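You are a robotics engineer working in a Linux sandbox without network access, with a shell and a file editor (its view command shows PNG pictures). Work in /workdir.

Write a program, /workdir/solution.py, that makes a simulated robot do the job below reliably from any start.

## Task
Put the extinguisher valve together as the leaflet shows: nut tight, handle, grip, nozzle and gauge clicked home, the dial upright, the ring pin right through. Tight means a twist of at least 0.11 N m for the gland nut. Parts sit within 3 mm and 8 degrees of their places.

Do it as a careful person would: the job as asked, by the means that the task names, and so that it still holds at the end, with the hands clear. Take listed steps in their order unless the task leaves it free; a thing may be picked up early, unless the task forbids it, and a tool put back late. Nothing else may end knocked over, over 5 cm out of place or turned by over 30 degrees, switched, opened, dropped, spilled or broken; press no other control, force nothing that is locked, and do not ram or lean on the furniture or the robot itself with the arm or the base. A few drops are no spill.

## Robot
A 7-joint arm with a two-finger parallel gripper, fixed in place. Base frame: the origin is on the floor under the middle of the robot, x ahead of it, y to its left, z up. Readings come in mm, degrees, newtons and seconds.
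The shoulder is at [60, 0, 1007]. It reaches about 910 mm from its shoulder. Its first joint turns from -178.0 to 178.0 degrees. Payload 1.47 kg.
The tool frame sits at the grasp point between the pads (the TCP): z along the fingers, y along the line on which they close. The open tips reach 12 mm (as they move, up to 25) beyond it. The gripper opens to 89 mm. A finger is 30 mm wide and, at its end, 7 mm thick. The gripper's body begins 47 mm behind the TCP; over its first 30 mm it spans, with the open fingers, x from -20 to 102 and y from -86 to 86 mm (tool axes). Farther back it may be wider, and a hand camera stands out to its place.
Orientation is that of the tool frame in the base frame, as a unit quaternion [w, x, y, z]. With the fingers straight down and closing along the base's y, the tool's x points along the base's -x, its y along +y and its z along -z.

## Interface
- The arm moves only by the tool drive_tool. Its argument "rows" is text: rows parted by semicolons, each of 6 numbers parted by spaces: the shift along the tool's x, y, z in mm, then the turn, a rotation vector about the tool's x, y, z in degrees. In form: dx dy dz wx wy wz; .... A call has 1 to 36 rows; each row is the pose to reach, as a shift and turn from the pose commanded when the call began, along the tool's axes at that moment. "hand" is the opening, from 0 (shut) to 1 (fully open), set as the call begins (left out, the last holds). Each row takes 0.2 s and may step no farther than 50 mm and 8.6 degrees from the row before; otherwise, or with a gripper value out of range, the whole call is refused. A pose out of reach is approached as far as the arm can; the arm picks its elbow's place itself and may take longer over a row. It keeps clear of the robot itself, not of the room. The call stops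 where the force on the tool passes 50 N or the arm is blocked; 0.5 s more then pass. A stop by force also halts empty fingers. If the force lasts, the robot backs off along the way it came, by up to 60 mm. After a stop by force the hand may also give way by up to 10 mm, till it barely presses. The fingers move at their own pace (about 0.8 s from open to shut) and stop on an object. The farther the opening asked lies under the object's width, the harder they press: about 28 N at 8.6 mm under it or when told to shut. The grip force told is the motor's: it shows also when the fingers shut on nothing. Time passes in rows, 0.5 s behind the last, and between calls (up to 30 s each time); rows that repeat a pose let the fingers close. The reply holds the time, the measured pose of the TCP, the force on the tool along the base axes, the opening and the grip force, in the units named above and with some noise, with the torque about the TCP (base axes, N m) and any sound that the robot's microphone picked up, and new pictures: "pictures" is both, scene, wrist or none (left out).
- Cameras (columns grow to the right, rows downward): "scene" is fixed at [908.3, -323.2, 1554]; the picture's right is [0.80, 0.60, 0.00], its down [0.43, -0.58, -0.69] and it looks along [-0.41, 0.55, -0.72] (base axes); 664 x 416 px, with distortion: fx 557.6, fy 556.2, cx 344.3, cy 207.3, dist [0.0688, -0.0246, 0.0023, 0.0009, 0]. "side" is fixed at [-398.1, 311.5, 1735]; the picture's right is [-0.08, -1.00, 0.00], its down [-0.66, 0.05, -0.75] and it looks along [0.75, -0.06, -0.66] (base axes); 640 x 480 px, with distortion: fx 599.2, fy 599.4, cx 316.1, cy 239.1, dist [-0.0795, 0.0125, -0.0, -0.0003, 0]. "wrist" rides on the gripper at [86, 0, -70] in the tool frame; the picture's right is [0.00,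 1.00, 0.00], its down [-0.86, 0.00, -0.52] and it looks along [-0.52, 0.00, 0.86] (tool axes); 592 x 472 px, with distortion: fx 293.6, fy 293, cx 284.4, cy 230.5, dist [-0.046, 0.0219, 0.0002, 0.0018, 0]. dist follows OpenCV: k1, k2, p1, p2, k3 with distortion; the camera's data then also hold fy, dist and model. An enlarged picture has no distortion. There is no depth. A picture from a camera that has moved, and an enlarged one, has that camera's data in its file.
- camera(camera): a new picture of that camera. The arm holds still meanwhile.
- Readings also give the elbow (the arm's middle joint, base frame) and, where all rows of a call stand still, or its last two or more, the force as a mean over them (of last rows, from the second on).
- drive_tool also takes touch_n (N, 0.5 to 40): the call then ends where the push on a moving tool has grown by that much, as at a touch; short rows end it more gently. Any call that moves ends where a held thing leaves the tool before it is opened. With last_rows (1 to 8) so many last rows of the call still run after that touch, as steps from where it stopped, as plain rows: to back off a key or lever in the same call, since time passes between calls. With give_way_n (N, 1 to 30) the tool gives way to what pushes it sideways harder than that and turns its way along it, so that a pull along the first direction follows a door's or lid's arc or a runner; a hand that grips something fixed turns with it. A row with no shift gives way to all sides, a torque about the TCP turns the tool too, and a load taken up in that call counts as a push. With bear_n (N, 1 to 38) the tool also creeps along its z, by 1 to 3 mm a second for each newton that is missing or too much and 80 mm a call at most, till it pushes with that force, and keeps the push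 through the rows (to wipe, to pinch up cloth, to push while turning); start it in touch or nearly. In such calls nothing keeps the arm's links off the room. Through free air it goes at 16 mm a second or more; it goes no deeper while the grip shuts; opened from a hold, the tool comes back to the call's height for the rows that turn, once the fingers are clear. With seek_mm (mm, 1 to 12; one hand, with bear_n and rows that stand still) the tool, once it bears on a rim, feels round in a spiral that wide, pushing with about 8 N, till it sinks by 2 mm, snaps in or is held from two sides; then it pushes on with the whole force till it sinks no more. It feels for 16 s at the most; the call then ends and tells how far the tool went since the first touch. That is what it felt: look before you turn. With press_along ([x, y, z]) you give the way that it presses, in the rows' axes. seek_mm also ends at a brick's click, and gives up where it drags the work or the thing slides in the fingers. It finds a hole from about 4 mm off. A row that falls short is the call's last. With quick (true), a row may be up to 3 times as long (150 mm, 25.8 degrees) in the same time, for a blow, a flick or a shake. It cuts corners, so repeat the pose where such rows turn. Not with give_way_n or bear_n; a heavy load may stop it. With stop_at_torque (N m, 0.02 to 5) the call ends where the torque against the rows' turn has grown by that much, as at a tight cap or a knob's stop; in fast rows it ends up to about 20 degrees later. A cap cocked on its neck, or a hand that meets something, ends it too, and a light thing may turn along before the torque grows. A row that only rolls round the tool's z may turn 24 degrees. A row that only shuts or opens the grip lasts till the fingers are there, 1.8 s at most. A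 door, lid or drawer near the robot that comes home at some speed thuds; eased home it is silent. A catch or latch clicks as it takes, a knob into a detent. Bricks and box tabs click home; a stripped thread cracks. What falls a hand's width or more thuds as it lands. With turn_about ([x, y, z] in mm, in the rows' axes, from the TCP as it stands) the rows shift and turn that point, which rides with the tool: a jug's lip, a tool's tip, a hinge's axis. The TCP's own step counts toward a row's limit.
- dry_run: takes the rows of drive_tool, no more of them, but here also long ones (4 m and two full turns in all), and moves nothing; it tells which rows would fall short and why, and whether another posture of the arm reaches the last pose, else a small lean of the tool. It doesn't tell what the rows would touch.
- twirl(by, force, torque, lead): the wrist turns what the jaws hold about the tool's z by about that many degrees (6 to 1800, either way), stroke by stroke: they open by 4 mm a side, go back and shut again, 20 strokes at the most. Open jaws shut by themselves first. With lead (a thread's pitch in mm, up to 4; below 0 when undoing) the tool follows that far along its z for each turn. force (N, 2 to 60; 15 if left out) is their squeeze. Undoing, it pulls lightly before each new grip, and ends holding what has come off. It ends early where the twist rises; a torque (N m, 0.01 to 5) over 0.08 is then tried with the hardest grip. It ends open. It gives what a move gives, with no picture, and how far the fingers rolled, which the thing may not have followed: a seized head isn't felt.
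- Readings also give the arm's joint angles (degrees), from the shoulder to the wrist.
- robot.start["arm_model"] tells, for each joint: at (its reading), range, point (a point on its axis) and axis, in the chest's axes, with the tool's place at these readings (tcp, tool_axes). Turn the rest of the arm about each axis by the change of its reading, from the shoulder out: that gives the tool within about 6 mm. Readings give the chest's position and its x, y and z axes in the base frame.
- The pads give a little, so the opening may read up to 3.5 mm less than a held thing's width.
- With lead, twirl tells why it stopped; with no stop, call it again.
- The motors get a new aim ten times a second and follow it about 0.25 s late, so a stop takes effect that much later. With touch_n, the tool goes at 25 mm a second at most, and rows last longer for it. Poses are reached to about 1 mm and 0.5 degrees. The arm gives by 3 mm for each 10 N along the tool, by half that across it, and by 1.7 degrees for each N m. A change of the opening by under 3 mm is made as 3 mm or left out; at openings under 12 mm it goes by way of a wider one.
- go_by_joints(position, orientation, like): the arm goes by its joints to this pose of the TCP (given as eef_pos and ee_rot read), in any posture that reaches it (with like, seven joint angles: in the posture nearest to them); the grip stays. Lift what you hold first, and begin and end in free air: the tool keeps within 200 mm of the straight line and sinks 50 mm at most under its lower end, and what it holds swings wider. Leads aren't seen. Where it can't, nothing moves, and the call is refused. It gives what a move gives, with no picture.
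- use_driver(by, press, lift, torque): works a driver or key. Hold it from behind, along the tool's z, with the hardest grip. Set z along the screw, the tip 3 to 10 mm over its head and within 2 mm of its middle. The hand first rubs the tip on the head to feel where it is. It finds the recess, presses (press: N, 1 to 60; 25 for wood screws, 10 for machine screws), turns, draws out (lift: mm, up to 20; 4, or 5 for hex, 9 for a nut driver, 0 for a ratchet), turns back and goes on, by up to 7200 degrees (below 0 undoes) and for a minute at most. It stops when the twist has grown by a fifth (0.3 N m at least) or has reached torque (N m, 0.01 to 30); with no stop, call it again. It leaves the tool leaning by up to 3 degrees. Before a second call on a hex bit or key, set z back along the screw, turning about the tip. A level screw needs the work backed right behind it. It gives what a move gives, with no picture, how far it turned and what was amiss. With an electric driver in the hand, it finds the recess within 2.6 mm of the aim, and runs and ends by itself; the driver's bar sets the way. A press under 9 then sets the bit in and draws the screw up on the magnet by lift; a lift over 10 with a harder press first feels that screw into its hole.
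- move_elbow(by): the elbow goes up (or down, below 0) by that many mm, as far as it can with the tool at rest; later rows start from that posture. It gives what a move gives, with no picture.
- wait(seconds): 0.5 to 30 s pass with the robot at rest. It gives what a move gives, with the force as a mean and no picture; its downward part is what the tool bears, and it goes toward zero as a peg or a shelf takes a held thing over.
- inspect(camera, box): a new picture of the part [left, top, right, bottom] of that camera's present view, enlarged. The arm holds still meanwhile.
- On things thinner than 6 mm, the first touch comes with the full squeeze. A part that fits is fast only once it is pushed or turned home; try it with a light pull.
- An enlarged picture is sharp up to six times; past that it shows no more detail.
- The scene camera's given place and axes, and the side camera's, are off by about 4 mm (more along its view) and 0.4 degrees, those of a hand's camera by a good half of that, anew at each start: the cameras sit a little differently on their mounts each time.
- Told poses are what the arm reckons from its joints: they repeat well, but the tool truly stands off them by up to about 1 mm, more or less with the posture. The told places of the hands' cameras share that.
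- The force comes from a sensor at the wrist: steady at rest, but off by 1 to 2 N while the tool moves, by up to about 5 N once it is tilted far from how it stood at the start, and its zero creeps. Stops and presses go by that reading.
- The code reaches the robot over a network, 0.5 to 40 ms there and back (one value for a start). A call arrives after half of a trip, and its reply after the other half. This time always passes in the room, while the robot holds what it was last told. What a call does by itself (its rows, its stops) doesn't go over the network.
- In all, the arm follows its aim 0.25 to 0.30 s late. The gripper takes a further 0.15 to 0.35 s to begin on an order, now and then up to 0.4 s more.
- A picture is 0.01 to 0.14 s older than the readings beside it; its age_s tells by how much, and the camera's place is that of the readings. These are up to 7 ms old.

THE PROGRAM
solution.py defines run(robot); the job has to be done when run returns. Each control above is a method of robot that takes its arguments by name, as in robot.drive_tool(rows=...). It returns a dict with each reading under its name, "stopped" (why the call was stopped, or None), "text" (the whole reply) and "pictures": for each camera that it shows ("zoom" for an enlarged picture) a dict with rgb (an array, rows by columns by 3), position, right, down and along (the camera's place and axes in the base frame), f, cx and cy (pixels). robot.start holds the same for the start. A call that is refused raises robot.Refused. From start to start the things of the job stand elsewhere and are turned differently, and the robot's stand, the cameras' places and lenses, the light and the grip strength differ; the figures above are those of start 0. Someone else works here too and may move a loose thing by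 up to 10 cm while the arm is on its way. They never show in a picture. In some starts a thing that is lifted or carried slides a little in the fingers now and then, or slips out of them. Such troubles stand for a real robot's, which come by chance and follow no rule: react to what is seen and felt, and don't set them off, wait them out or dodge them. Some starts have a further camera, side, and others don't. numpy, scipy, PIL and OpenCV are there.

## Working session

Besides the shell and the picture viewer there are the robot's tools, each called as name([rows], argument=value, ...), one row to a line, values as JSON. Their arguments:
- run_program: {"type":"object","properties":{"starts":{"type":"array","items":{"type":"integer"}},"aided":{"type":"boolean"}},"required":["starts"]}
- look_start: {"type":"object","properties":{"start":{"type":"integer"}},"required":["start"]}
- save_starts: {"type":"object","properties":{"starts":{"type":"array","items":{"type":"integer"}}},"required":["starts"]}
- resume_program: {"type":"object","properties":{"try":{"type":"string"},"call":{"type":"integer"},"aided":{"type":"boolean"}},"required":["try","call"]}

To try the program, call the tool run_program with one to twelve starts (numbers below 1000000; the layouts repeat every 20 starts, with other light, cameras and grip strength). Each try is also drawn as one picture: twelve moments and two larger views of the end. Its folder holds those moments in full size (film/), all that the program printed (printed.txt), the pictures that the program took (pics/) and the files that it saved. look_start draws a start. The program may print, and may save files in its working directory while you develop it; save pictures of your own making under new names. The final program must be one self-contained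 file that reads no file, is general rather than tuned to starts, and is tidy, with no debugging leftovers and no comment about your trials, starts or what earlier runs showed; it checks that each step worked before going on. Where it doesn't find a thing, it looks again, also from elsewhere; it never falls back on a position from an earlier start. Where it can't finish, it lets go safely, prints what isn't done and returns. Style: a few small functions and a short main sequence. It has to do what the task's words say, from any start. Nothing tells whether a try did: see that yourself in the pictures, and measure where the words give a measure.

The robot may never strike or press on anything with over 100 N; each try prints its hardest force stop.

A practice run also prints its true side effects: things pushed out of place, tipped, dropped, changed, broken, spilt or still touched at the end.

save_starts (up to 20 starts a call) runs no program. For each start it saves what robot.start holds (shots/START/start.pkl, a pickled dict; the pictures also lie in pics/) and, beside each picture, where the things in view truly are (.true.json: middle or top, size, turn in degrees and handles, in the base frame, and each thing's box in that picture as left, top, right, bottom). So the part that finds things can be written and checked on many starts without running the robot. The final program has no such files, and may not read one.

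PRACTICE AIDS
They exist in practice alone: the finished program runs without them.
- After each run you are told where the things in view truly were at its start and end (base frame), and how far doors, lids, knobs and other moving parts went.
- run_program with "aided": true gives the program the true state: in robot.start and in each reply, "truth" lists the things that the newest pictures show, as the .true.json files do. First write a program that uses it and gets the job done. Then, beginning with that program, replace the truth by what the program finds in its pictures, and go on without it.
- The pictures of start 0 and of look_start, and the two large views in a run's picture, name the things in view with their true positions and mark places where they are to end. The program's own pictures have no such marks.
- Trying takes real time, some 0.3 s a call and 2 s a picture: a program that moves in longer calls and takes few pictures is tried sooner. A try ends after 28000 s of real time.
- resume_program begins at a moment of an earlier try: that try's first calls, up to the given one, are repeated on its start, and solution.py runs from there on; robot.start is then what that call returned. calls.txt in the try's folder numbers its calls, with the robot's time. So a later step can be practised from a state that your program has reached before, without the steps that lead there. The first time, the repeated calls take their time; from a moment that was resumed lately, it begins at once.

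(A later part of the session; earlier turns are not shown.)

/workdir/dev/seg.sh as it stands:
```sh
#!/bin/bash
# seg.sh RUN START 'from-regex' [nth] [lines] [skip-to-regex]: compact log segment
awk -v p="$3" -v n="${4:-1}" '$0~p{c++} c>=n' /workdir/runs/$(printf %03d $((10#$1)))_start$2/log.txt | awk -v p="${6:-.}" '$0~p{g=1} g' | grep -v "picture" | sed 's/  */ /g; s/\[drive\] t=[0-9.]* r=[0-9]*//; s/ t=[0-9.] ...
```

```bash
cd /workdir && W=150 dev/seg.sh 033 1 'DROPPED ring pin' 1 900 | awk 'NR>110' | grep -v "w 88.[69]" | cut -c1-150 | grep -v "go_by.*w 3[678]" | head -150
```

```text
 750  [-12.1 -36.9 142.7] w 0.0 F [-0.3 -1 0.9] | [109 -106 8] 98/35.0 tool [69.4 -120.5 134.6] thud, thud st 21: the held thing left the tool; the co
PRINT the ring pin slipped out of the fingers; trying again call 750
 751  [-12.5 -36.9 177.6] w 0.0 F [-0.1 -1.3 0.8] | [121 -91 2] 90/-163.0 
 752 [go_by] [-82.7 -59.8 207.8] w 0.0 F [-0 -1 1] | [121 -91 2] 90/-163.0 
 final pin p201 0.29 moved [-0.6 0.1 -0.6] turn [0.9 -0.6 -0.2] err [133.5 -80.6 -115.9] tilt 90/91
CHECKPOINT ring pin 757
PLAN ring pin rest 0 SEAT 8.3 w 28.6 tilts [0, 0] at [120 -95 2] call 789
 790  [103.9 -155.9 116.3] w 37.4 F [0.1 -0.5 0.9] | [121 -91 2] 90/-163.0 
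 791  [103.6 -156.2 138.9] w 37.4 F [0.5 -0.8 0.8] | [121 -91 2] 90/-163.0 
 793  [91.6 -76.7 71.1] w 37.4 F [0.4 -0.8 0.6] | [121 -91 2] 90/-163.0 
 pregrasp pin p216 0.95 moved [0.7 0.1 -0.1] turn [-0 -0.2 0] err [0.5 3.2 0.9] tilt 90/90
 795  [92.8 -77.1 56.1] w 37.4 F [-0 -0.7 0.8] | [121 -91 2] 90/-163.0 
 796  [92.6 -76.5 25.9] w 37.4 F [0.1 -0.6 0.7] | [121 -91 2] 90/-163.0 
 797  [92.8 -76.5 28.3] w 0.0 F [-0.3 -1.4 3.8] | [122 -89 2] 90/-161.0 
 798  [92.7 -76.5 28.4] w 38.2 F [0.1 -0.7 1.3] | [119 -95 2] 90/-162.0 
PRINT the ring pin was not gripped properly; trying again call 798
 799  [92.6 -76.5 63.9] w 38.2 F [-0.3 -1.1 0.4] | [119 -95 2] 90/-162.0 
 800  [92.1 -75.9 175.2] w 38.2 F [-0.1 -0.6 1] | [119 -95 2] 90/-162.0 
CHECKPOINT ring pin 826
PLAN ring pin rest 0 SEAT 8.3 w 28.6 tilts [0, 0] at [118 -98 2] call 833
 834  [103.2 -159.3 116.4] w 38.2 F [0.2 -0.7 0.6] | [119 -95 2] 90/-162.0 
 835  [103.4 -159.5 139.1] w 38.2 F [-0 -1 0.6] | [119 -95 2] 90/-162.0 
 837  [90.1 -81.1 70.6] w 38.2 F [0.1 -0.6 0.2] | [119 -95 2] 90/-162.0 
 pregrasp pin p231 0.94 moved [0.5 -0 -0.1] turn [0 -0.2 -0] err [-0.1 2.6 0.9] tilt 90/90
 839  [90.8 -81.6 56.1] w 38.2 F [-0.1 -0.5 0.2] | [119 -95 2] 90/-162.0 
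 840  [90.4 -81.9 25.6] w 38.2 F [-0.2 -0.5 0.4] | [119 -95 2] 90/-162.0 
 841  [90.4 -81.9 25.7] w 29.2 F [-0.1 -0.6 0.3] | [118 -96 2] 90/-160.0 
 842  [90.9 -81.1 51.3] w 29.2 F [0.1 -0.7 0.2] | [119 -95 28] 90/-160.0 tool [31.1 -2.4 22.8] 
 843  [90.9 -81.8 130.4] w 29.2 F [0.4 -0.6 0.2] | [119 -96 107] 90/-160.0 tool [31.4 -1.7 22.9] 
 844 [go_by] [-11.3 -93.9 143.1] w 29.2 F [0.3 -0.7 0.2] | [-14 -62 120] 90/-39.0 tool [31.8 -2.8 22.6] 
 845  [-12.7 -94.4 143.2] w 29.2 F [0.1 -0.4 0.3] | [-15 -63 120] 90/-39.0 tool [31.7 -1.8 22.7] 
 inhand pin p232 0.86 moved [-0 0 -0.1] turn [0.1 0 0] err [-1.8 -0.9 1.5] tilt 90/90
 host p232 0.00 moved [-0.2 0.4 -0] turn [-0 0.1 -0]
 847  [-12.7 -94.4 143.1] w 29.2 F [0.1 -0.5 0.2] | [-15 -63 120] 90/-39.0 tool [31.7 -1.9 22.6] 
 848  [-12.8 -94.4 143.1] w 29.2 F [0.2 -0.6 0.2] | [-15 -63 119] 90/-39.0 tool [31.8 -2 23.4] 
 849  [-12.3 -78.4 143.9] w 0.0 F [-0.1 -1.1 0.5] | [4 -78 4] 92/-123.0 tool [-0.4 15.4 139.5] thud st 6: the held thing left the tool; the commande 
PRINT the ring pin slipped out of the fingers; trying again call 849
 850 [go_by] [-83.7 -32.1 217.8] w 0.0 F [-0.2 -0.5 0.2] | [4 -78 2] 90/-122.0 
 final pin p234 0.25 moved [-0.2 0.1 -0.6] turn [0.6 -0.1 -0.3] err [15.7 -67.5 -115.9] tilt 90/91
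CHECKPOINT ring pin 855
 DRAG call 886
 887  [20.7 -122.6 122.8] w 0.0 F [-0.1 -0.8 -0.2] | [4 -78 2] 90/-122.0 
 888  [20.4 -122.6 131.7] w 0.0 F [-0 -0.8 -0.2] | [4 -78 2] 90/-122.0 
 889 [go_by] [7.2 -74.4 134.4] w 0.0 F [0.5 -0.6 0.1] | [4 -78 2] 90/-122.0 
 890  [7.6 -75.4 50.9] w 0.0 F [-0 -0.6 -0] | [4 -78 2] 90/-122.0 
 891  [7.7 -75.1 31.7] w 0.0 F [-0.1 -0.6 0.4] | [4 -78 2] 90/-122.0 st 10
 892  [7.9 -75.1 31.9] w 0.0 F [0.1 -0.1 0.8] | [4 -78 2] 90/-122.0 st 2
 893  [7.9 -75 31.7] w 0.0 F [-0 -1.4 3.2] | [4 -78 2] 90/-122.0 
 894  [-5.4 -94.8 31.6] w 0.0 F [0.3 0.3 3] | [-8 -97 2] 90/-122.0 
 895  [-6.8 -96 59.5] w 0.0 F [0.3 -0.6 -0.3] | [-10 -99 2] 90/-121.0 
CHECKPOINT ring pin 895
 896  [-5.8 -95.9 134.4] w 0.0 F [0.3 -0.4 0.7] | [-10 -99 2] 90/-121.0 
 897 [go_by] [-57.7 -110.3 131.6] w 0.0 F [-0.1 -0.6 -0.4] | [-10 -99 2] 90/-121.0 
 898  [-58.6 -110.2 123] w 0.0 F [-0 -0.6 -0.2] | [-10 -99 2] 90/-121.0 
PLAN ring pin rest 0 SEAT 14.9 w 28.6 tilts [0, 0] at [-11 -100 2] call 902
 903  [6.5 -143.1 122.8] w 37.1 F [-0.2 -0.6 -0.2] | [-10 -99 2] 90/-121.0 
 904  [6.5 -143.2 131.2] w 37.1 F [-0.2 -0.5 -0.7] | [-10 -99 2] 90/-121.0 
 906  [21.2 -93.8 71.2] w 37.1 F [0.1 -0.6 -0] | [-10 -99 2] 90/-121.0 
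 pregrasp pin p251 0.96 moved [0.1 -0.1 -0] turn [-0 0.5 0] err [1 1.5 0.8] tilt 90/90
 908  [21.6 -93.3 55.8] w 37.1 F [-0.2 -0.4 -0.1] | [-10 -99 2] 90/-121.0 
 909  [21.5 -93.3 56.1] w 37.1 F [-0.4 -0.7 -0.2] | [-10 -99 2] 90/-121.0 
 910  [21.2 -93.8 26.5] w 37.1 F [0.3 -0.4 -0] | [-10 -99 2] 90/-121.0 
 911  [21.8 -93.4 28.4] w 0.0 F [-0 -1.6 3] | [-10 -99 2] 90/-122.0 
 912  [21.5 -93.8 28.6] w 38.2 F [0 -1 0.6] | [-13 -89 2] 90/-124.0 
PRINT the ring pin was not gripped properly; trying again call 912
 913  [22.4 -93.8 63.5] w 38.2 F [-0.1 -0.7 -0.7] | [-13 -89 2] 90/-124.0 
CHECKPOINT ring pin 913
 914  [21.7 -93.8 129.7] w 38.2 F [-0 -0.6 -0.3] | [-13 -89 2] 90/-124.0 
 916  [-57.2 -111.2 122.1] w 38.2 F [-0.2 -1.1 -0.3] | [-13 -89 2] 90/-124.0 
 DRAG call 920
 921  [7.1 -144 122.2] w 0.0 F [-0.1 -0.8 -0.1] | [-13 -89 2] 90/-124.0 
 922  [7.1 -144.4 132] w 0.0 F [-0.1 -0.7 -0.5] | [-13 -89 2] 90/-124.0 
 923 [go_by] [-8 -87.2 133.8] w 0.0 F [0.1 -0.8 -0.1] | [-13 -89 2] 90/-124.0 
 924  [-7.9 -87.4 51.7] w 0.0 F [0.1 -0.6 -0] | [-13 -89 2] 90/-124.0 
 925  [-8 -87 31.7] w 0.0 F [-0.1 -0.6 0.4] | [-12 -88 2] 90/-124.0 st 9
 926  [-8 -86.8 31.6] w 0.0 F [-0.1 -0.9 1.1] | [-12 -88 2] 90/-124.0 st 3
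 927  [-7.9 -86.5 31.5] w 0.0 F [-0.4 -1.5 3.7] | [-12 -88 2] 90/-124.0 
 928  [-20.8 -106.2 31.4] w 0.0 F [0.2 0.6 3.4] | [-23 -105 2] 90/-123.0 
 929  [-22 -107.5 59.1] w 0.0 F [0.2 -0.6 -0.2] | [-25 -107 2] 90/-123.0 
CHECKPOINT ring pin 929
 930  [-21.5 -107.7 134.1] w 0.0 F [-0.4 -1.1 0.1] | [-25 -107 2] 90/-123.0 
 931 [go_by] [-73.9 -122.9 131.8] w 0.0 F [-0.1 -0.4 0.1] | [-25 -107 2] 90/-123.0 
 932  [-73.1 -124.6 122.5] w 0.0 F [-0.1 -0.9 0.3] | [-25 -107 2] 90/-123.0 
PLAN ring pin rest 0 SEAT 9.9 w 28.6 tilts [0, 0] at [-26 -109 2] call 936
 937  [-8.8 -155.7 122.3] w 37.1 F [-0.2 -0.7 -0.2] | [-25 -107 2] 90/-123.0 
 938  [-7.9 -155.6 131.3] w 37.1 F [0.1 -0.8 0.1] | [-25 -107 2] 90/-123.0 
 940  [6 -101.8 70.5] w 37.1 F [0.1 -0.7 -0.2] | [-25 -107 2] 90/-123.0 
 pregrasp pin p256 0.93 moved [1 -0.1 0.2] turn [0 -0.4 0] err [-0 2.7 0.6] tilt 90/90
 942  [6.6 -101.1 56.2] w 37.1 F [-0.1 -0.7 -0.4] | [-25 -107 2] 90/-123.0 
 943  [6.7 -100.8 25.9] w 37.1 F [0.1 -1 -0.3] | [-25 -107 2] 90/-123.0 
 944  [7.2 -99.8 28.5] w 0.0 F [0 -0.5 1.5] | [-25 -105 2] 90/-123.0 st 1: the held thing left the tool; the commande 
 945  [7.1 -99.9 28.4] w 38.2 F [-0 -0.7 0.2] | [-24 -107 2] 90/-123.0 
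PRINT the ring pin was not gripped properly; trying again call 945
 946  [7.2 -99.7 63.3] w 38.2 F [-0.1 -0.5 -0.3] | [-24 -107 2] 90/-123.0 
 947  [7.2 -100.2 129.7] w 38.2 F [-0.5 -1.2 -0.5] | [-24 -107 2] 90/-123.0 
CHECKPOINT ring pin 972
PLAN ring pin rest 0 SEAT 9.9 w 28.6 tilts [0, 0] at [-25 -110 2] call 978
 979  [-6 -153.2 123.2] w 37.4 F [-0.2 -0.9 -0.4] | [-24 -107 2] 90/-123.0 
 980  [-6.4 -153.6 131.1] w 37.4 F [0.1 -0.9 -0.6] | [-24 -107 2] 90/-123.0 
 982  [6.4 -101.8 70.8] w 37.4 F [0.4 -0.6 -0.1] | [-24 -107 2] 90/-123.0 
 pregrasp pin p271 0.92 moved [-0.3 -0 -0] turn [0 0.2 -0] err [1.4 2.3 0.8] tilt 90/90
 984  [6 -101.9 55.6] w 37.4 F [-0.1 -0.7 -0.2] | [-24 -107 2] 90/-123.0 
 985  [5.9 -101.3 25.5] w 37.4 F [-0.1 -0.8 -0.3] | [-24 -107 2] 90/-123.0 
 986  [5.9 -101.3 25.6] w 29.2 F [0.1 -0.8 -0] | [-24 -107 2] 90/-123.0 
 987  [5.8 -101.7 50.7] w 29.2 F [-0.1 -0.5 -0.4] | [-25 -108 27] 90/-123.0 tool [31.3 1.4 23.1] 
 988  [5.9 -102.7 129.9] w 29.2 F [0.2 -0.8 -0.4] | [-24 -109 106] 90/-123.0 tool [30.6 1.5 23.3] 
 989 [go_by] [-10.8 -94.4 143.2] w 29.2 F [0.2 -0.8 -0.1] | [-10 -63 120] 90/132.0 tool [31.7 0.1 22.5] 
 990  [-13.5 -94.2 142.9] w 29.2 F [0.3 -1 -0.1] | [-13 -63 119] 90/133.0 tool [30.8 0.9 23.2] 
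 inhand pin p272 0.87 moved [-0.1 -0.5 0.3] turn [0.1 -0 -0] err [1 -1.3 0.2] tilt 90/90
 host p272 0.00 moved [-0.1 0.4 -0.1] turn [0 0 -0]
 992  [-13 -93.9 141.8] w 29.2 F [0.2 -1.1 -0.5] | [-12 -63 118] 90/133.0 tool [31.3 1.3 23] 
 993  [-12.1 -93.5 142.8] w 29.2 F [0.1 -0.9 -0.2] | [-12 -63 119] 90/133.0 tool [30.8 0.1 23.1] 
 994  [-12 -85.5 142.5] w 0.0 F [0.2 -0.4 -0.1] | [77 -62 37] 143/-68.0 tool [24.5 88.8 105.2] st 5
PRINT the ring pin slipped out of the fingers; trying again call 994
 995  [-12.3 -86.1 174.6] w 0.0 F [-0.3 -1 -0.1] | [108 -48 2] 90/-140.0 thud 
 996 [go_by] [-84.2 -32.7 216.8] w 0.0 F [0.1 -1.1 0.1] | [108 -48 2] 90/-140.0 
 final pin p274 0.26 moved [-0.1 0.1 -0.8] turn [0.5 -0 -0.5] err [119.6 -37.4 -115.7] tilt 90/91
CHECKPOINT ring pin 1001
PLAN ring pin rest 0 SEAT 10.3 w 28.6 tilts [0, 0] at [108 -49 2] call 1033
 1034  [96.2 -110.6 117.4] w 37.4 F [0.1 -0.8 0] | [108 -48 2] 90/-140.0 
 1035  [96.2 -109.8 138.1] w 37.4 F [0.1 -0.7 -0] | [108 -48 2] 90/-140.0 
 1037  [75.3 -46.2 70.5] w 37.4 F [0.1 -0.7 0.3] | [108 -48 2] 90/-140.0 
 pregrasp pin p289 0.99 moved [0.8 0.2 -0.1] turn [-0 -0 0] err [-0.6 0.7 1] tilt 90/90
 1039  [76.3 -46.1 55.9] w 37.4 F [-0 -0.8 0.1] | [108 -48 2] 90/-140.0 
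 1040  [76.2 -46.2 55.9] w 37.4 F [-0 -0.8 0.1] | [108 -48 2] 90/-140.0 
 1041  [75.9 -46.2 25.3] w 37.4 F [0.3 -0.7 -0.4] | [108 -48 2] 90/-140.0 
 1042  [75.8 -45.7 25.7] w 29.2 F [0.2 -0.6 0.1] | [108 -48 2] 90/-140.0 
 1043  [75.7 -46.3 50.9] w 29.2 F [-0.1 -0.7 -0.1] | [107 -49 27] 90/-140.0 tool [31.4 0.3 23.4] 
 1044  [75.7 -46.7 175] w 29.2 F [-0.1 -0.8 -0.9] | [107 -49 151] 90/-140.0 tool [31.3 -0 23.5] 
 1045 [go_by] [-12.1 -94.8 176.2] w 29.2 F [0.3 -0.8 -0.4] | [-12 -63 152] 90/-46.0 tool [32.2 0.1 23.4] 
 1046  [-12.1 -93.8 142.9] w 29.2 F [0.2 -0.6 -0.2] | [-12 -61 119] 90/-46.0 tool [32.4 0.3 23.5] 
 1047  [-12 -93.7 143.3] w 29.2 F [0.1 -0.6 -0.1] | [-12 -61 120] 90/-46.0 tool [32.3 0.1 23] 
 inhand pin p290 0.97 moved [-0.3 0.2 -0.2] turn [0 -0.1 -0.1] err [0.5 -0.5 1.4] tilt 90/90
 host p290 0.00 moved [-0.1 0.5 -0.1] turn [0 -0 -0]
 1049  [-12 -93.7 143.2] w 29.2 F [0.1 -0.8 0.1] | [-12 -61 120] 90/-46.0 tool [32.3 0.1 22.9] 
 1050  [-12.3 -63.8 143.7] w 0.0 F [-0 -0.8 -0] | [-17 -37 116] 100/-60.0 tool [26.5 -5.2 27.3] st 11: the held thing left the tool; the command 
PRINT the ring pin slipped out of the fingers; trying again call 1050
 1051  [-12.6 -64.5 224.3] w 0.0 F [0.1 -0.9 -0.1] | [-17 -37 116] 100/-60.0 
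 1052 [go_by] [-83.7 -32.5 228.8] w 0.0 F [0.3 -1 -0.1] | [-17 -37 116] 100/-60.0 
 1053  [-84.1 -32 217.6] w 0.0 F [0.1 -0.6 0.3] | [-17 -37 116] 100/-60.0 
 final pin p292 0.44 moved [-0.2 -8.3 0.2] turn [-0.3 0.1 -1.1] err [-5.4 -18.1 -2.8] tilt 100/90
CHECKPOINT ring pin 1058
PRINT Stopped: the ring pin was not found Not done: ring pin, gauge, nozzle call 1140
END calls 1141 real 1596 s cpu 283 s rss 236 home 11111000
```

```bash
cd /workdir && grep -B9 "DROPPED handle" runs/033_start7/log.txt | cut -c1-200 | sed 's/  */ /g'; echo; grep -B7 "DROPPED stem" runs/033_start17/log.txt | cut -c1-200| sed 's/  */ /g'; echo;  grep -B6 "held up" runs/033_start1[67]/log.txt -h | cut -c1-260| sed 's/  */ /g'; grep -B6 "out of reach" runs/033_start16/log.txt -h | cut -c1-200| sed 's/  */ /g'; grep -B8 "grip was not gripped" runs/033_start16/log.txt -h | cut -c1-200| sed 's/  */ /g';  grep -B8 "met something" runs/033_start19/log.txt -h | cut -c1-200| sed 's/  */ /g'
```

```text
 358 [drive] t=728.5 r=646 [-157.5 73.7 46.7] w 54.9 F [-1.3 0.6 -0.8] | [-140. 42. 19.] 90/95.0 
 359 [drive] t=730.2 r=647 [-157.2 73.7 46.8] w 45.9 F [-0.8 0.5 -0.6] | [-140. 41. 19.] 90/96.0 
 360 [drive] t=731.3 r=648 [-157.1 73.3 71.3] w 45.9 F [-0.7 0.8 -0.9] | [-140. 41. 44.] 90/96.0 tool [-11.4 -33.7 28.7] 
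 361 [drive] t=732.8 r=650 [-157. 73.9 152.5] w 45.9 F [-0.8 0.4 -1.3] | [-139. 42. 125.] 90/96.0 tool [-11.9 -34.1 28.4] 
 362 [go_by] t=734.8 r=652 [-316.6 156.2 230.6] w 45.9 F [-0.6 -0.6 -1.6] | [-350. 126. 218.] 100/21.0 tool [-11.4 -34.6 29.2] 
 363 [go_by] t=737.5 r=655 [-132.5 43.1 163.5] w 45.9 F [-0.1 -0.4 -1.2] | [-159. 81. 168.] 65/-108.0 tool [-11.1 -34.5 29.3] 
 364 [drive] t=738.9 r=656 [-131.6 43.1 88.7] w 45.9 F [-0.2 -1.2 -1.5] | [-159. 81. 93.] 64/-108.0 tool [-12. -34.6 29.6] 
 365 [drive] t=740.2 r=657 [-132.6 43.8 89. ] w 70.8 F [-0.1 -1.2 -1.4] | [-388. 97. -238.] 48/-147.0 tool [-251.8 127.3 309.5] 
 366 [drive] t=742.2 r=658 [-132.4 43.6 179. ] w 70.8 F [-0.5 -0.9 -1.5] | [-455. -158. -736.] 150/50.0 tool [-462.6 689. 542. ] thud 
DROPPED handle [6.0, 458.0, 14.0] 150 call 366

 197 [drive] t=395.0 r=402 [ 12. -106.2 51. ] w 8.1 F [ 0. 0. -0.4] | [ 13. -106. 22.] 0/-122.0 
 198 [drive] t=396.2 r=403 [ 12.1 -105.9 76. ] w 8.1 F [ 0.1 -0.1 -0.7] | [ 13. -106. 47.] 0/-122.0 tool [-1.1 -0.4 28.9] 
 199 [drive] t=397.7 r=404 [ 12.1 -106.5 156.1] w 8.1 F [ 0.2 -0.1 -0.7] | [ 12. -107. 127.] 0/-122.0 tool [-0.5 -0.3 29. ] 
 200 [go_by] t=403.4 r=408 [ 296.4 -179.4 135.1] w 8.1 F [ 0.6 0.1 -1. ] | [ 281. -161. 120.] 58/-64.0 tool [-1. -0. 28.5] 
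 201 [drive] t=404.7 r=409 [ 296.3 -178.3 59.9] w 8.1 F [ 0.5 -0.1 -0.9] | [ 280. -160. 45.] 59/-64.0 tool [-0.1 0.2 28.5] 
 202 [drive] t=406.1 r=410 [ 296.1 -178.1 60.9] w 32.7 F [ 0.5 -0.1 -0.8] | [ 292. -279. -541.] 139/43.0 tool [ 242.7 -499.3 253.2] 
 203 [drive] t=408.0 r=411 [ 296.5 -178.7 151.1] w 32.7 F [ 0.5 0.1 -0.8] | [ 345. -456. -743.] 98/129.0 tool [ 423.1 -793.4 264.6] thud 
DROPPED stem [396.0, -353.0, 7.0] 98 call 203

 119 [go_by] t=205.9 r=225 [-148.3 -78.7 135.2] w 22.8 F [-0.1 -0.4 -0.6] | [-208. -59. 8.] 90/-9.0 
 REFUSED 119 go_by_joints was refused: it found no way there; nothing moved from q [ 99.6 -1.4 7.3 139.2 -51.4 35.5 126.6] {'position': array([-79.99, 424.9 , 881.65]), 'orientation': array([-0.29, 0.68, 0.59, 0.33]), 'like': array([ 119.7 , -7.62, 
 120 [drive] t=206.9 r=225 [-158.9 -79.6 138.4] w 22.8 F [-0.1 -0.6 -0.7] | [-208. -59. 8.] 90/-9.0 
 121 [drive] t=208.2 r=226 [-174.6 -85.4 139.6] w 22.8 F [ 0.1 -0.8 -0.9] | [-208. -59. 8.] 90/-9.0 
 122 [drive] t=209.7 r=227 [-195. -96.2 137.6] w 22.8 F [-0.2 -0.8 -1.4] | [-208. -59. 8.] 90/-9.0 
 123 [drive] t=211.0 r=228 [-207.1 -104.9 134.7] w 22.8 F [-0. -0.5 -1. ] | [-208. -59. 8.] 90/-9.0 [('out of reach, approached as far as the arm can', "row 2 (row 2: the arm would meet the robot's body; short by 11.0 mm and 6.0 degrees)")]
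PRINT the hand was held up on its way; trying again call 123
--
 123 [drive] t=211.2 r=252 [-72.1 200.7 215.1] w 13.5 F [ 1. -0.1 -0.7] | [-91. 217. 201.] 82/115.0 tool [-2.5 0.1 28.4] 
 REFUSED 123 go_by_joints was refused: it found no way there; nothing moved from q [ -12.3 86.3 105.9 67.4 123.4 -54.3 -144.4] {'position': array([495.72, 201.11, 898.62]), 'orientation': array([-0.11, 0.87, -0.23, -0.42]), 'like': array([ 8.21, 37.
 124 [drive] t=214.9 r=258 [-47.6 265.7 179.9] w 13.5 F [-0.1 -0.8 -0. ] | [-59. 286. 167.] 92/104.0 tool [-1.6 -0. 26.2] 
 125 [drive] t=217.9 r=262 [-23.4 315.4 172.6] w 13.5 F [ 0.1 -0.4 -0.5] | [-31. 337. 163.] 101/106.0 tool [-1.6 0.3 24.3] 
 126 [drive] t=220.0 r=265 [-14.2 346.4 184.3] w 13.5 F [ 0.1 -0.4 -0.8] | [-21. 370. 179.] 104/121.0 tool [-0.8 -0.7 25.1] 
 127 [drive] t=221.9 r=267 [-21.8 350.8 192.5] w 13.5 F [ 0.1 -0.4 -0.7] | [-31. 373. 188.] 103/130.0 tool [-1.6 -0.2 24.2] [('out of reach, approached as far as the arm can', 'row 2 (row 2: the arm is stretched; short by 9.0 mm and 4.0 degrees)')]
PRINT the hand was held up on its way; trying again call 127
 118 [drive] t=204.0 r=224 [-178.3 -72.4 132.4] w 22.8 F [ 0. 0.5 -0.1] | [-208. -59. 8.] 90/-9.0 
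 119 [go_by] t=205.9 r=225 [-148.3 -78.7 135.2] w 22.8 F [-0.1 -0.4 -0.6] | [-208. -59. 8.] 90/-9.0 
 REFUSED 119 go_by_joints was refused: it found no way there; nothing moved from q [ 99.6 -1.4 7.3 139.2 -51.4 35.5 126.6] {'position': array([-79.99, 424.9 , 881.65]), 'orientation': array([-0.2
 120 [drive] t=206.9 r=225 [-158.9 -79.6 138.4] w 22.8 F [-0.1 -0.6 -0.7] | [-208. -59. 8.] 90/-9.0 
 121 [drive] t=208.2 r=226 [-174.6 -85.4 139.6] w 22.8 F [ 0.1 -0.8 -0.9] | [-208. -59. 8.] 90/-9.0 
 122 [drive] t=209.7 r=227 [-195. -96.2 137.6] w 22.8 F [-0.2 -0.8 -1.4] | [-208. -59. 8.] 90/-9.0 
 123 [drive] t=211.0 r=228 [-207.1 -104.9 134.7] w 22.8 F [-0. -0.5 -1. ] | [-208. -59. 8.] 90/-9.0 [('out of reach, approached as far as the arm can', "row 2 (row 2: the arm would meet the
PRINT the hand was held up on its way; trying again call 123
CHECKPOINT spring 123
 REFUSED 123 go_by_joints was refused: it found no way there; nothing moved from q [ 107.3 -6.9 5.3 149.7 -106.2 27.2 135.1] {'position': array([-114.08, 416.97, 881.08]), 'orientation': a
 124 [drive] t=213.3 r=229 [-219.4 -102.1 135.8] w 22.8 F [-0.3 -1. -1.3] | [-208. -59. 8.] 90/-9.0 [('out of reach, approached as far as the arm can', "row 2 (row 2: the arm would meet the
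--
 136 [drive] t=226.9 r=237 [-225.5 -84.3 119.8] w 88.3 F [-0.1 0.2 -0.5] | [-208. -59. 8.] 90/-9.0 
 137 [go_by] t=232.4 r=239 [-179.1 -71.6 119.5] w 88.3 F [-0.1 -0.1 -0.2] | [-208. -59. 8.] 90/-9.0 
 138 [drive] t=233.2 r=239 [-179. -73. 108.5] w 88.3 F [ 0.3 -0. -0.2] | [-208. -59. 8.] 90/-9.0 
 139 [picture 41]
PLAN spring rest 0 SEAT 8.6 w 14 tilts [44, 45] at [-208. -58. 6.] call 139
 140 [drive] t=236.8 r=243 [-178.9 -72.9 108.7] w 22.4 F [ 0.4 0. -0.3] | [-208. -59. 8.] 90/-9.0 
PRINT the way to a hold is out of reach; trying again call 140
--
 225 [picture 63]
 final stem p63 0.33 moved [-0.2 -0.5 -0. ] turn [ 0.3 -0.2 0. ] err [ 108.2 -104. -78.2] tilt 0/0
CHECKPOINT stem 225
 226 [go_by] t=392.8 r=369 [-165.3 -142.4 197.5] w 88.8 F [ 0.2 -0.1 -0.1] | [ 108. -104. 23.] 0/6.0 
 REFUSED 226 go_by_joints was refused: it found no way there; nothing moved from q [ 97.5 -7.7 8.3 128.1 -6.1 64.1 115.9] {'position': array([-126.97, 330.09, 1022.81]), 'orientation': array([-
 227 [drive] t=397.2 r=371 [-214.2 -181.6 223.2] w 88.8 F [ 0.2 -0.6 -0.6] | [ 108. -104. 23.] 0/6.0 
 228 [drive] t=398.0 r=372 [-215.7 -182.1 223.8] w 88.8 F [ 0.2 -0.6 -0.6] | [ 108. -104. 23.] 0/6.0 [('out of reach, approached as far as the arm can', "row 1 (row 1: the arm would meet the r
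--
 329 [picture 86]
 final nut p86 0.24 moved [ 0.3 0.3 -1.6] turn [-0.1 0.3 -0. ] err [-166.2 -43.6 -86.8] tilt 0/0
CHECKPOINT gland nut 329
 330 [go_by] t=571.5 r=504 [-165.9 -142.6 196.4] w 88.8 F [ 0.2 -0. -0.4] | [-166. -43. 9.] 0/127.0 
 REFUSED 330 go_by_joints was refused: it found no way there; nothing moved from q [100.4 -7.5 5.3 128.2 -6.1 64. 115.6] {'position': array([-126.97, 330.09, 1022.81]), 'orientation': array([-
 331 [drive] t=575.8 r=506 [-214.6 -182.8 221.6] w 88.8 F [ 0.2 -0.6 -0.7] | [-166. -43. 9.] 0/127.0 
 332 [drive] t=576.6 r=507 [-214.8 -182.4 222. ] w 88.8 F [ 0.1 -0.5 -0.4] | [-166. -43. 9.] 0/127.0 [('out of reach, approached as far as the arm can', "row 1 (row 1: the arm would meet the
--
 final pin p166 0.16 moved [-0.2 1. 0.4] turn [ 0.4 0.2 -0. ] err [-147.8 -27.3 -116.6] tilt 90/90
CHECKPOINT ring pin 726
 REFUSED 726 go_by_joints was refused: it found no way there; nothing moved from q [ 79.4 -3.5 -10.7 125.5 27.2 50.6 99.4] {'position': array([-126.97, 330.09, 1022.81]), 'orientation': array([-
 727 [drive] t=1343.1 r=1095 [ -86.9 -100. 204.8] w 88.3 F [0.1 0.5 0.1] | [-160. -37. 3.] 90/-27.0 
 728 [drive] t=1347.3 r=1097 [-163.7 -147.3 206.2] w 88.8 F [0.1 0.8 0.2] | [-160. -37. 3.] 90/-27.0 
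 729 [drive] t=1351.6 r=1098 [-213.2 -184. 227.8] w 88.8 F [0.1 0.5 0.3] | [-160. -37. 3.] 90/-27.0 
 730 [drive] t=1352.3 r=1099 [-215.3 -185.5 228.6] w 88.8 F [0.2 0.2 0.2] | [-160. -37. 3.] 90/-27.0 [('out of reach, approached as far as the arm can', "row 1 (row 1: the arm would meet the
--
 final gauge p189 0.26 moved [ 1.1 -0.4 0.6] turn [-0.4 0.6 -0. ] err [-144.1 -99.1 -47.8] tilt 180/90
CHECKPOINT gauge 831
 832 [drive] t=1533.8 r=1225 [ 48.8 -87.5 167.8] w 88.8 F [ 0. 0.4 -0.6] | [-143. -131. 13.] 180/-134.0 
 833 [go_by] t=1535.3 r=1225 [-162.4 -157.7 180.8] w 88.8 F [0. 0.6 0.2] | [-143. -131. 13.] 180/-134.0 
 REFUSED 833 go_by_joints was refused: it found no way there; nothing moved from q [ 97.6 -9. 7.9 132.2 -5. 62. 113.8] {'position': array([-126.97, 330.09, 1022.81]), 'orientation': array([-
 834 [drive] t=1539.6 r=1227 [-211.6 -188.7 213.4] w 88.8 F [-0.3 0.6 0.2] | [-143. -131. 13.] 180/-134.0 
 835 [drive] t=1540.3 r=1227 [-211.4 -188.8 213.3] w 88.8 F [-0.3 0.4 0.2] | [-143. -131. 13.] 180/-134.0 [('out of reach, approached as far as the arm can', "row 1 (row 1: the arm would mee
--
 895 [go_by] t=1609.6 r=1278 [372.1 -62.6 237.3] w 88.8 F [-0.4 -0.2 -1.4] | [-143. -131. 13.] 180/-134.0 
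 896 [picture 213]
 897 [go_by] t=1621.5 r=1292 [-60. -2.9 244.4] w 88.8 F [-0.1 0.6 -0.1] | [-143. -131. 13.] 180/-134.0 
 REFUSED 897 go_by_joints was refused: it found no way there; nothing moved from q [ 74.1 10.2 3.4 103.7 30. 68.3 -85.5] {'position': array([-171.56, 367.99, 1020.43]), 'orientation': array([ 
 898 [drive] t=1627.6 r=1295 [-168.4 -47.6 251.2] w 88.8 F [-0.1 0.9 0.1] | [-143. -131. 13.] 180/-134.0 
 899 [drive] t=1632.2 r=1297 [-249.2 -106.5 260.6] w 88.8 F [0. 0.6 0.2] | [-143. -131. 13.] 180/-134.0 
 900 [drive] t=1637.0 r=1299 [-301.8 -162.7 270.5] w 88.8 F [-0.1 0.7 0.1] | [-143. -131. 13.] 180/-134.0 [('out of reach, approached as far as the arm can', "row 3 (row 3: the arm would mee
 REFUSED 900 go_by_joints was refused: it found no way there; nothing moved from q [158.9 -9.8 -35.3 116.8 -5.8 71.2 -83.2] {'position': array([-193.33, 385.72, 1014.48]), 'orientation': array([ 
 901 [drive] t=1637.8 r=1299 [-301.7 -162.5 270.4] w 88.8 F [-0.1 0.7 0.1] | [-143. -131. 13.] 180/-134.0 [('out of reach, approached as far as the arm can', "row 1 (row 1: the arm would mee
 REFUSED 901 go_by_joints was refused: it found no way there; nothing moved from q [158.9 -9.8 -35.3 116.8 -5.7 71.2 -83.2] {'position': array([-165.66, 340.48, 1014.74]), 'orientation': array([-
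 902 [drive] t=1638.9 r=1300 [-306.3 -175. 270.1] w 88.8 F [0.2 0.7 0.2] | [-143. -131. 13.] 180/-134.0 
 903 [drive] t=1640.0 r=1300 [-306.8 -181.6 271. ] w 88.8 F [0.1 0.6 0. ] | [-143. -131. 13.] 180/-134.0 [('out of reach, approached as far as the arm can', "row 2 (row 2: the arm would meet t
 551 [drive] t=1053.2 r=897 [ 11. -123.6 81.6] w 36.4 F [0. 0.9 0.6] | [ 31. -102. 9.] 0/-133.0 
 552 [picture 134]
 pregrasp grip p134 0.88 moved [ 0.6 -0.3 0. ] turn [-0. 0. -0.1] err [-0.5 0.1 0.7] tilt 0/0
 553 [drive] t=1054.4 r=899 [ 11.3 -123.4 66.7] w 36.4 F [0.3 0.3 0.3] | [ 83. -116. 9.] 0/-142.0 
 554 [drive] t=1055.4 r=899 [ 12.1 -124.2 66.6] w 36.4 F [0.1 0.4 0.4] | [ 83. -116. 9.] 0/-142.0 
 555 [drive] t=1058.2 r=901 [ 11.5 -123.5 36.4] w 36.4 F [-0.1 0.5 0.4] | [ 84. -116. 9.] 0/-141.0 
 556 [drive] t=1059.3 r=901 [ 11.4 -123.6 36.4] w 0.0 F [-0.1 0.5 0.5] | [ 84. -116. 9.] 0/-141.0 
 557 [drive] t=1060.7 r=902 [ 11.4 -123.6 36.4] w 36.8 F [-0.2 0.4 0.5] | [ 84. -116. 9.] 0/-141.0 
PRINT the grip was not gripped properly; trying again call 557
 735 [drive] t=1292.4 r=1148 [ 93. -166. 121.9] w 37.2 F [0.6 0.5 0.1] | [ 88. -149. 3.] 90/-154.0 
 736 [drive] t=1293.2 r=1148 [ 93.4 -165.6 131.6] w 37.2 F [ 0.6 0.4 -0.2] | [ 88. -149. 3.] 90/-154.0 
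 737 [go_by] t=1296.4 r=1149 [ 64.7 -151.7 129.6] w 37.2 F [0.4 0.8 0.2] | [ 88. -149. 3.] 90/-154.0 
 738 [drive] t=1299.3 r=1151 [ 64.2 -153.7 70.7] w 37.2 F [0.3 0.4 0.4] | [ 88. -149. 3.] 90/-154.0 
 739 [picture 198]
 pregrasp pin p198 0.95 moved [-0.4 -0.3 0. ] turn [-0. 0.2 0. ] err [ 13.1 -27.4 0.5] tilt 90/90
 740 [drive] t=1300.4 r=1152 [ 64.3 -153.3 55.9] w 37.2 F [-0.1 0.8 0.2] | [ 88. -149. 3.] 90/-154.0 
 741 [drive] t=1303.2 r=1153 [ 64.5 -153.7 28.9] w 37.2 F [-0. 0.3 1.1] | [ 88. -149. 3.] 90/-154.0 stopped in row 11: the force on the tool changed by as much 
PRINT the fingers met something at the ring pin; trying again call 741
```

```bash
cd /workdir && cat dev/t14.py dev/t16.py; grep -n "CHECKPOINT\|picture\|final" runs/033_start16/log.txt | tail -60 | cut -c1-110 | sed 's/  */ /g' | awk 'NR<=30'
```

```text
"""t14.py RUN START CHECKPOINT FIRSTPIC [sheet]: replay a survey"""
from tools import *
import lib
from lib import *
def load_cell(run,start,c):
    I=pickle.load(open(f'{rundir((run,start))}/c_{c}.pkl','rb'))
    cell=Cell(FakeRobot(start))
    for k in "valve wood outline in_hand aim".split(): setattr(cell,k,I[k])
    cell.mount=I["mount"] if "mount" in I else I["mounts"]["wrist"]
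    cell.fixtures=list(zip((BODY,LEAFLET,HOLDER),I["fixtures"])); cell.strangers=[(BONNET.shape,T) for T in I["strangers"]]
    for p,(p.pose,p.rest,p.home,p.placed,pl) in zip(cell.parts,I["parts"]): pass
    return cell
if __name__=='__main__':
    run,start,c,p0=map(int,sys.argv[1:5])
    cell=load_cell(run,start,c)
    views=cell.screened([getview((run,start),k,None,cell.wood) for k in range(p0,p0+12)])
    if len(sys.argv)>5: sheet([v.rgb for v in views],'v/a.png',4,(400,320),list(range(p0,p0+12)))
    find_fixtures(cell,views)
    print('outline',len(cell.outline),[apply(inv(cell.valve),T[:3,3]).round(0) for _,T in cell.fixtures])
    fl=apply(inv(cell.valve),floor_spots(cell)); print(fl.min(0),fl.max(0))
    for f in recognise(cell,views,3,floor_spots(cell)): print(f.part.name,f.rest,'%.2f'%f.score,apply(inv(cell.valve),f.middle).round(0))
    print({t['name']:apply(inv(cell.valve),t['centre']).round(0).tolist() for t in views[0].raw['truth']})
"""t16.py RUN START CHECKPOINT PIC PART: replay an examine"""
from tools import *
import lib
from lib import *
from t14 import load_cell
run,start,c,k,pi=map(int,sys.argv[1:6])
cell=load_cell(run,start,c); part=cell.parts[pi]
M=cell.mount@nudge(np.array(eval(os.environ.get('M','[0]*6'))))
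views=[getview((run,start),j,M,cell.wood) for j in (k,k+1)]
t=[t for t in views[0].raw['truth'] if (sys.argv[6] if sys.argv[6:] else part.name.split()[-1]) in t['name'] and not t['name'].startswith('tap')][0]; middle=np.array(t['centre']); print(t)
floor=floor_spots(cell); floor=floor[norm((floor-middle)[:,:2])<part.shape.radius+20]
views=cell.screened(views)
for n,rest,spots in trials(cell,part,views,floor) if os.environ.get('V') else ():
    print('rest',n,len(spots),[('%.2f'%s,(apply(T,part.shape.middle)-middle).round(0).tolist(),round(clearance(part.shape,T,cell.fixtures,0),1)) for s,T in search(part.shape,part.placements(rest,max(16,int(part.shape.radius))),spots,views,2.4)])
F=recognise(cell,views,2.4,floor,part,[part.pose] if part.pose is not None and not os.environ.get("NOPRIOR") else [shift(9000*X)])
for f in F: print(f.part.name,f.rest,'%.2f'%f.score,(f.middle-middle).round(1),'tilt %.1f'%angle(f.pose[:3,2],Z))
F=F[:4]
if F: sheet([crop(v,f.part.shape,[f.pose],350,margin=1.6) for v in views for f in F],'v/a.png',len(F),names=['%s %d %.2f'%(f.part.name,f.rest,f.score) for v in views for f in F])
if os.environ.get('ALL'):
    for T in [part.pose]+[f.pose for f in F[:1]]:
        print('start tilt %.1f'%angle(T[:3,2],Z),(apply(T,part.shape.middle)-middle).round(1))
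        for play in ((3, 3, .6, 0, 0, 8),(3, 3, 3, 6, 6, 6)):
            U,s=matched(part.shape,T,views,play,cell.fixtures[2:]); print(play,'%.2f'%s,'tilt %.1f'%angle(U[:3,2],Z),(apply(U,part.shape.middle)-middle).round(1))
865: 751 [picture 170]
867: 753 [picture 171]
869: 755 [picture 172]
871: 757 [picture 173]
873: 759 [picture 174]
875: 761 [picture 175]
877: 763 [picture 176]
879: 765 [picture 177]
881: 767 [picture 178]
885: 771 [picture 179]
888: 774 [picture 180]
894: 779 [picture 181]
905: 789 [picture 182]
916: 797 [picture 183]
918: 799 [picture 184]
919: final pin p184 0.74 moved [0.3 0. 0.5] turn [-0.2 0.2 -1.2] err [-1.3 -0.5 1.3] tilt 93/90
920:CHECKPOINT gauge 799
923: 802 [picture 185]
927: 806 [picture 186]
933: 811 [picture 187]
955: 829 [picture 188]
957: 831 [picture 189]
958: final gauge p189 0.26 moved [ 1.1 -0.4 0.6] turn [-0.4 0.6 -0. ] err [-144.1 -99.1 -47.8] tilt 180/9
959:CHECKPOINT gauge 831
980: 850 [picture 190]
982: 852 [picture 191]
984: 854 [picture 192]
986: 856 [picture 193]
988: 858 [picture 194]
990: 860 [picture 195]
```

```bash
cd /workdir && sed -n '/PLAN spring/,$p' runs/033_start17/log.txt | awk '/^ *(10[5-9]|11[0-9]|12[0-9]|13[0-9]|14[0-9]) |PLAN spring|REFUSED 1[0-3]/' | grep -v picture | cut -c1-330 | sed 's/  */ /g; s/t=[0-9.]* r=[0-9]*//' | head -50
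```

```text
PLAN spring rest 0 SEAT 0.4 w 14 tilts [0, 0] at [ 77. -109. 11.] call 57
 105 [drive]  [-108.2 56. 165.4] w 88.3 F [-0.1 0. -0. ] | [-82. 73. 7.] 90/130.0 
 106 [go_by]  [-61.6 48.9 164.2] w 88.3 F [ 0.1 -0. -0.3] | [-82. 73. 7.] 90/130.0 
 107 [drive]  [-62.9 49.6 107.2] w 88.3 F [ 0.4 0.2 -0.1] | [-82. 73. 7.] 90/130.0 
PLAN spring rest 1 SEAT 12.1 w 14 tilts [37, 52] at [-83. 73. 6.] call 108
 109 [drive]  [-62.9 49.3 106.9] w 22.4 F [ 0.2 0.1 -0.2] | [-82. 73. 7.] 90/130.0 
 110 [drive]  [-63.2 49. 132. ] w 22.4 F [ 0. 0. -0.3] | [-82. 73. 7.] 90/130.0 
 111 [go_by]  [-124. 99.9 160.9] w 22.4 F [-0.1 0.1 -0.1] | [-82. 73. 7.] 90/130.0 
 112 [go_by]  [-85.4 29.9 133.9] w 22.4 F [-0.7 -0.3 -0.1] | [-82. 73. 7.] 90/130.0 
 113 [drive]  [-85.3 30.1 66.5] w 22.4 F [-0.6 -0.3 0.1] | [-82. 73. 7.] 90/130.0 
 115 [drive]  [-85.1 39. 54.3] w 22.4 F [-0.6 -0.3 0.1] | [-82. 73. 7.] 90/130.0 
 116 [drive]  [-84. 57.6 30.6] w 22.4 F [-0.8 -0.2 0.1] | [-82. 73. 7.] 90/130.0 
 117 [drive]  [-84. 57.6 30.7] w 13.5 F [-0.7 -0.3 0.1] | [-82. 73. 7.] 90/129.0 
 118 [drive]  [-84.4 57.2 56. ] w 13.5 F [-0.8 -0.1 -0.2] | [-83. 72. 32.] 90/129.0 tool [-2.8 0.4 28.1] 
 119 [drive]  [-84.1 57.4 136. ] w 13.5 F [-1. 0. -0.1] | [-82. 73. 112.] 90/129.0 tool [-2.4 0.7 28.5] 
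 REFUSED 119 go_by_joints was refused: it found no way there; nothing moved from q [ -1.8 10. 52.8 131. 109.7 -13.2 -107.2] {'position': array([565.12, 406.32, 964.88]), 'orientation': array([-0.51, 0.85, 0.09, 0.07]), 'like': array([ 3.46, 24.21, 26.44, 105.78, 72.96, 44.53, -39.97])}
 120 [drive]  [-86.5 124.5 162.4] w 13.5 F [-0.3 -0.4 -0. ] | [-91. 144. 142.] 96/127.0 tool [-1.8 0. 28.1] 
 121 [drive]  [-86.1 172.1 188.4] w 13.5 F [ 0.1 -0.3 -0.4] | [-96. 192. 170.] 96/127.0 tool [-2.5 0.4 28.9] 
 122 [drive]  [-81.1 196.9 207.5] w 13.5 F [ 0.6 -0.1 -0.6] | [-96. 216. 192.] 92/125.0 tool [-2.3 0.3 28.7] 
 123 [drive]  [-72.1 200.7 215.1] w 13.5 F [ 1. -0.1 -0.7] | [-91. 217. 201.] 82/115.0 tool [-2.5 0.1 28.4] 
 REFUSED 123 go_by_joints was refused: it found no way there; nothing moved from q [ -12.3 86.3 105.9 67.4 123.4 -54.3 -144.4] {'position': array([495.72, 201.11, 898.62]), 'orientation': array([-0.11, 0.87, -0.23, -0.42]), 'like': array([ 8.21, 37.93, 1.03, 82.36, 30.13, 102.55, 34.13])}
 124 [drive]  [-47.6 265.7 179.9] w 13.5 F [-0.1 -0.8 -0. ] | [-59. 286. 167.] 92/104.0 tool [-1.6 -0. 26.2] 
 125 [drive]  [-23.4 315.4 172.6] w 13.5 F [ 0.1 -0.4 -0.5] | [-31. 337. 163.] 101/106.0 tool [-1.6 0.3 24.3] 
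 126 [drive]  [-14.2 346.4 184.3] w 13.5 F [ 0.1 -0.4 -0.8] | [-21. 370. 179.] 104/121.0 tool [-0.8 -0.7 25.1] 
 127 [drive]  [-21.8 350.8 192.5] w 13.5 F [ 0.1 -0.4 -0.7] | [-31. 373. 188.] 103/130.0 tool [-1.6 -0.2 24.2] [('out of reach, approached as far as the arm can', 'row 2 (row 2: the arm is stretched; short by 9.0 mm and 4.0 degrees)')]
 128 [drive]  [-27.1 321.3 311.7] w 13.5 F [-0.1 -0.3 -0.6] | [-36. 344. 307.] 103/130.0 tool [-1.2 0.1 24.6] 
 REFUSED 128 go_by_joints was refused: it found no way there; nothing moved from q [ -3.6 85.5 114.5 58. 100.2 -34.6 -124.8] {'position': array([ 759.26, 437.26, 1356.67]), 'orientation': array([ 0.69, -0.55, 0.1 , -0.47]), 'like': array([ 17.03, 57.99, 76.94, 27.31, 75.03, -0.17, -72.56])}
 129 [drive]  [ 7.3 370.4 347.5] w 13.5 F [-0.4 -0.7 -0.3] | [ 3. 394. 345.] 106/134.0 tool [-1.4 -0.2 24.1] 
 130 [drive]  [ 39.5 387.2 451.2] w 13.5 F [-0.1 -1. -0.7] | [ 38. 412. 454.] 112/158.0 tool [-1.3 -0.4 25.3] 
 131 [drive]  [ 42.3 359.2 606.8] w 13.5 F [-0. -1. -0.7] | [ 41. 383. 616.] 118/179.0 tool [-1.2 -0.1 25.2] 
 REFUSED 131 go_by_joints was refused: it found no way there; nothing moved from q [ 14.8 61.5 93.4 30.6 59. -4.7 -72. ] {'position': array([ 636.94, 505.45, 1210.84]), 'orientation': array([-0.49, 0.87, 0.02, 0.1 ]), 'like': array([11.24, 39.07, 39.91, 55.35, 20.47, 47.59, 23.81])}
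 132 [drive]  [-17.6 352.2 648.1] w 13.5 F [ 0.6 -0.9 -0.6] | [-24. 374. 658.] 124/-173.0 tool [-1.4 -0.2 25. ] 
 133 [drive]  [-79. 349.7 648.6] w 13.5 F [ 0.8 -1. -0.9] | [-90. 371. 656.] 126/-170.0 tool [-0.8 -0.1 24.7] 
 134 [drive]  [-120.5 347.4 610.2] w 13.5 F [ 1. -0.7 -1. ] | [-135. 367. 612.] 122/-179.0 tool [-0.9 -0. 24.2] 
 135 [drive]  [-128.2 341.6 541.6] w 13.5 F [ 0.6 -0.2 -0.5] | [-143. 360. 536.] 109/151.0 tool [-1.3 0.3 24.2] 
 136 [drive]  [-91.9 321.5 460.1] w 13.5 F [ 0.5 -0.2 -0.5] | [-106. 338. 448.] 93/105.0 tool [-1.7 -0.6 24.6] 
 REFUSED 136 go_by_joints was refused: it found no way there; nothing moved from q [13.9 37.6 34. 55.6 26.3 48.1 20.9] {'position': array([ 578.67, -69.69, 1040.97]), 'orientation': array([-0.26, -0.55, 0.77, -0.19]), 'like': array([ 5.45, 20.15, 2.88, 83.39, -34.1 , 95.35, 120.18])}
 137 [drive]  [-33.3 278.8 383.1] w 13.5 F [-0.1 -0.3 -0.4] | [-43. 292. 364.] 79/76.0 tool [-1.4 0.3 25. ] 
 138 [drive]  [ 47.2 211.5 320.1] w 13.5 F [-0.1 0. -0.4] | [ 43. 219. 297.] 72/55.0 tool [-1.3 0.5 24.6] 
 139 [drive]  [134.6 117.2 280.4] w 13.5 F [-0.1 -0.1 -0.3] | [136. 120. 256.] 78/34.0 tool [-1.3 -0.6 24.4] 
 140 [drive]  [214.5 1.3 271.8] w 13.5 F [-0. -0.3 -0.3] | [220. -4. 248.] 93/8.0 tool [-0.7 -0.2 24.9] 
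 141 [drive]  [ 272.6 -126.7 289.9] w 13.5 F [ 0.6 -0.1 -0.6] | [ 279. -140. 270.] 112/-19.0 tool [-0.6 -0. 24.7] 
 142 [drive]  [ 273.2 -126. 52.4] w 13.5 F [ 0.6 -0.1 -0.8] | [ 279. -139. 32.] 112/-18.0 tool [-1.6 0.2 24.5] 
 144 [drive]  [ 273.3 -126. 50.3] w 13.5 F [ 0.8 -0.3 -0.7] | [ 279. -139. 30.] 112/-18.0 tool [-1.6 0.3 24.4] 
 145 [drive]  [ 273.3 -126.1 50.5] w 13.5 F [ 0.6 -0.2 -0.7] | [ 279. -139. 30.] 112/-18.0 tool [-1.5 0.4 24.6] 
 146 [drive]  [ 273.1 -125.5 31.4] w 13.5 F [ 0.6 -0.4 -0.3] | [ 280. -138. 11.] 112/-19.0 tool [-1.4 -0.4 24.6] stopped in row 9: the force on the tool changed by as much a 
 147 [drive]  [ 273. -125.5 31.4] w 13.5 F [ 0.4 -0.2 -0.4] | [ 279. -139. 11.] 112/-19.0 tool [-1. 0.4 24.9] stopped in row 2: the force on the tool changed by as much a 
 148 [drive]  [ 273. -125.5 31.4] w 22.7 F [ 0.6 -0.3 -0.7] | [ 281. -141. 7.] 90/-19.0 
 149 [drive]  [ 262.5 -103.1 63.6] w 22.7 F [ 0.6 -0.4 -0.8] | [ 281. -141. 7.] 90/-19.0 
PLAN spring rest 0 SEAT 4.8 w 14 tilts [59, 30] at [ 280. -142. 7.] call 158
```

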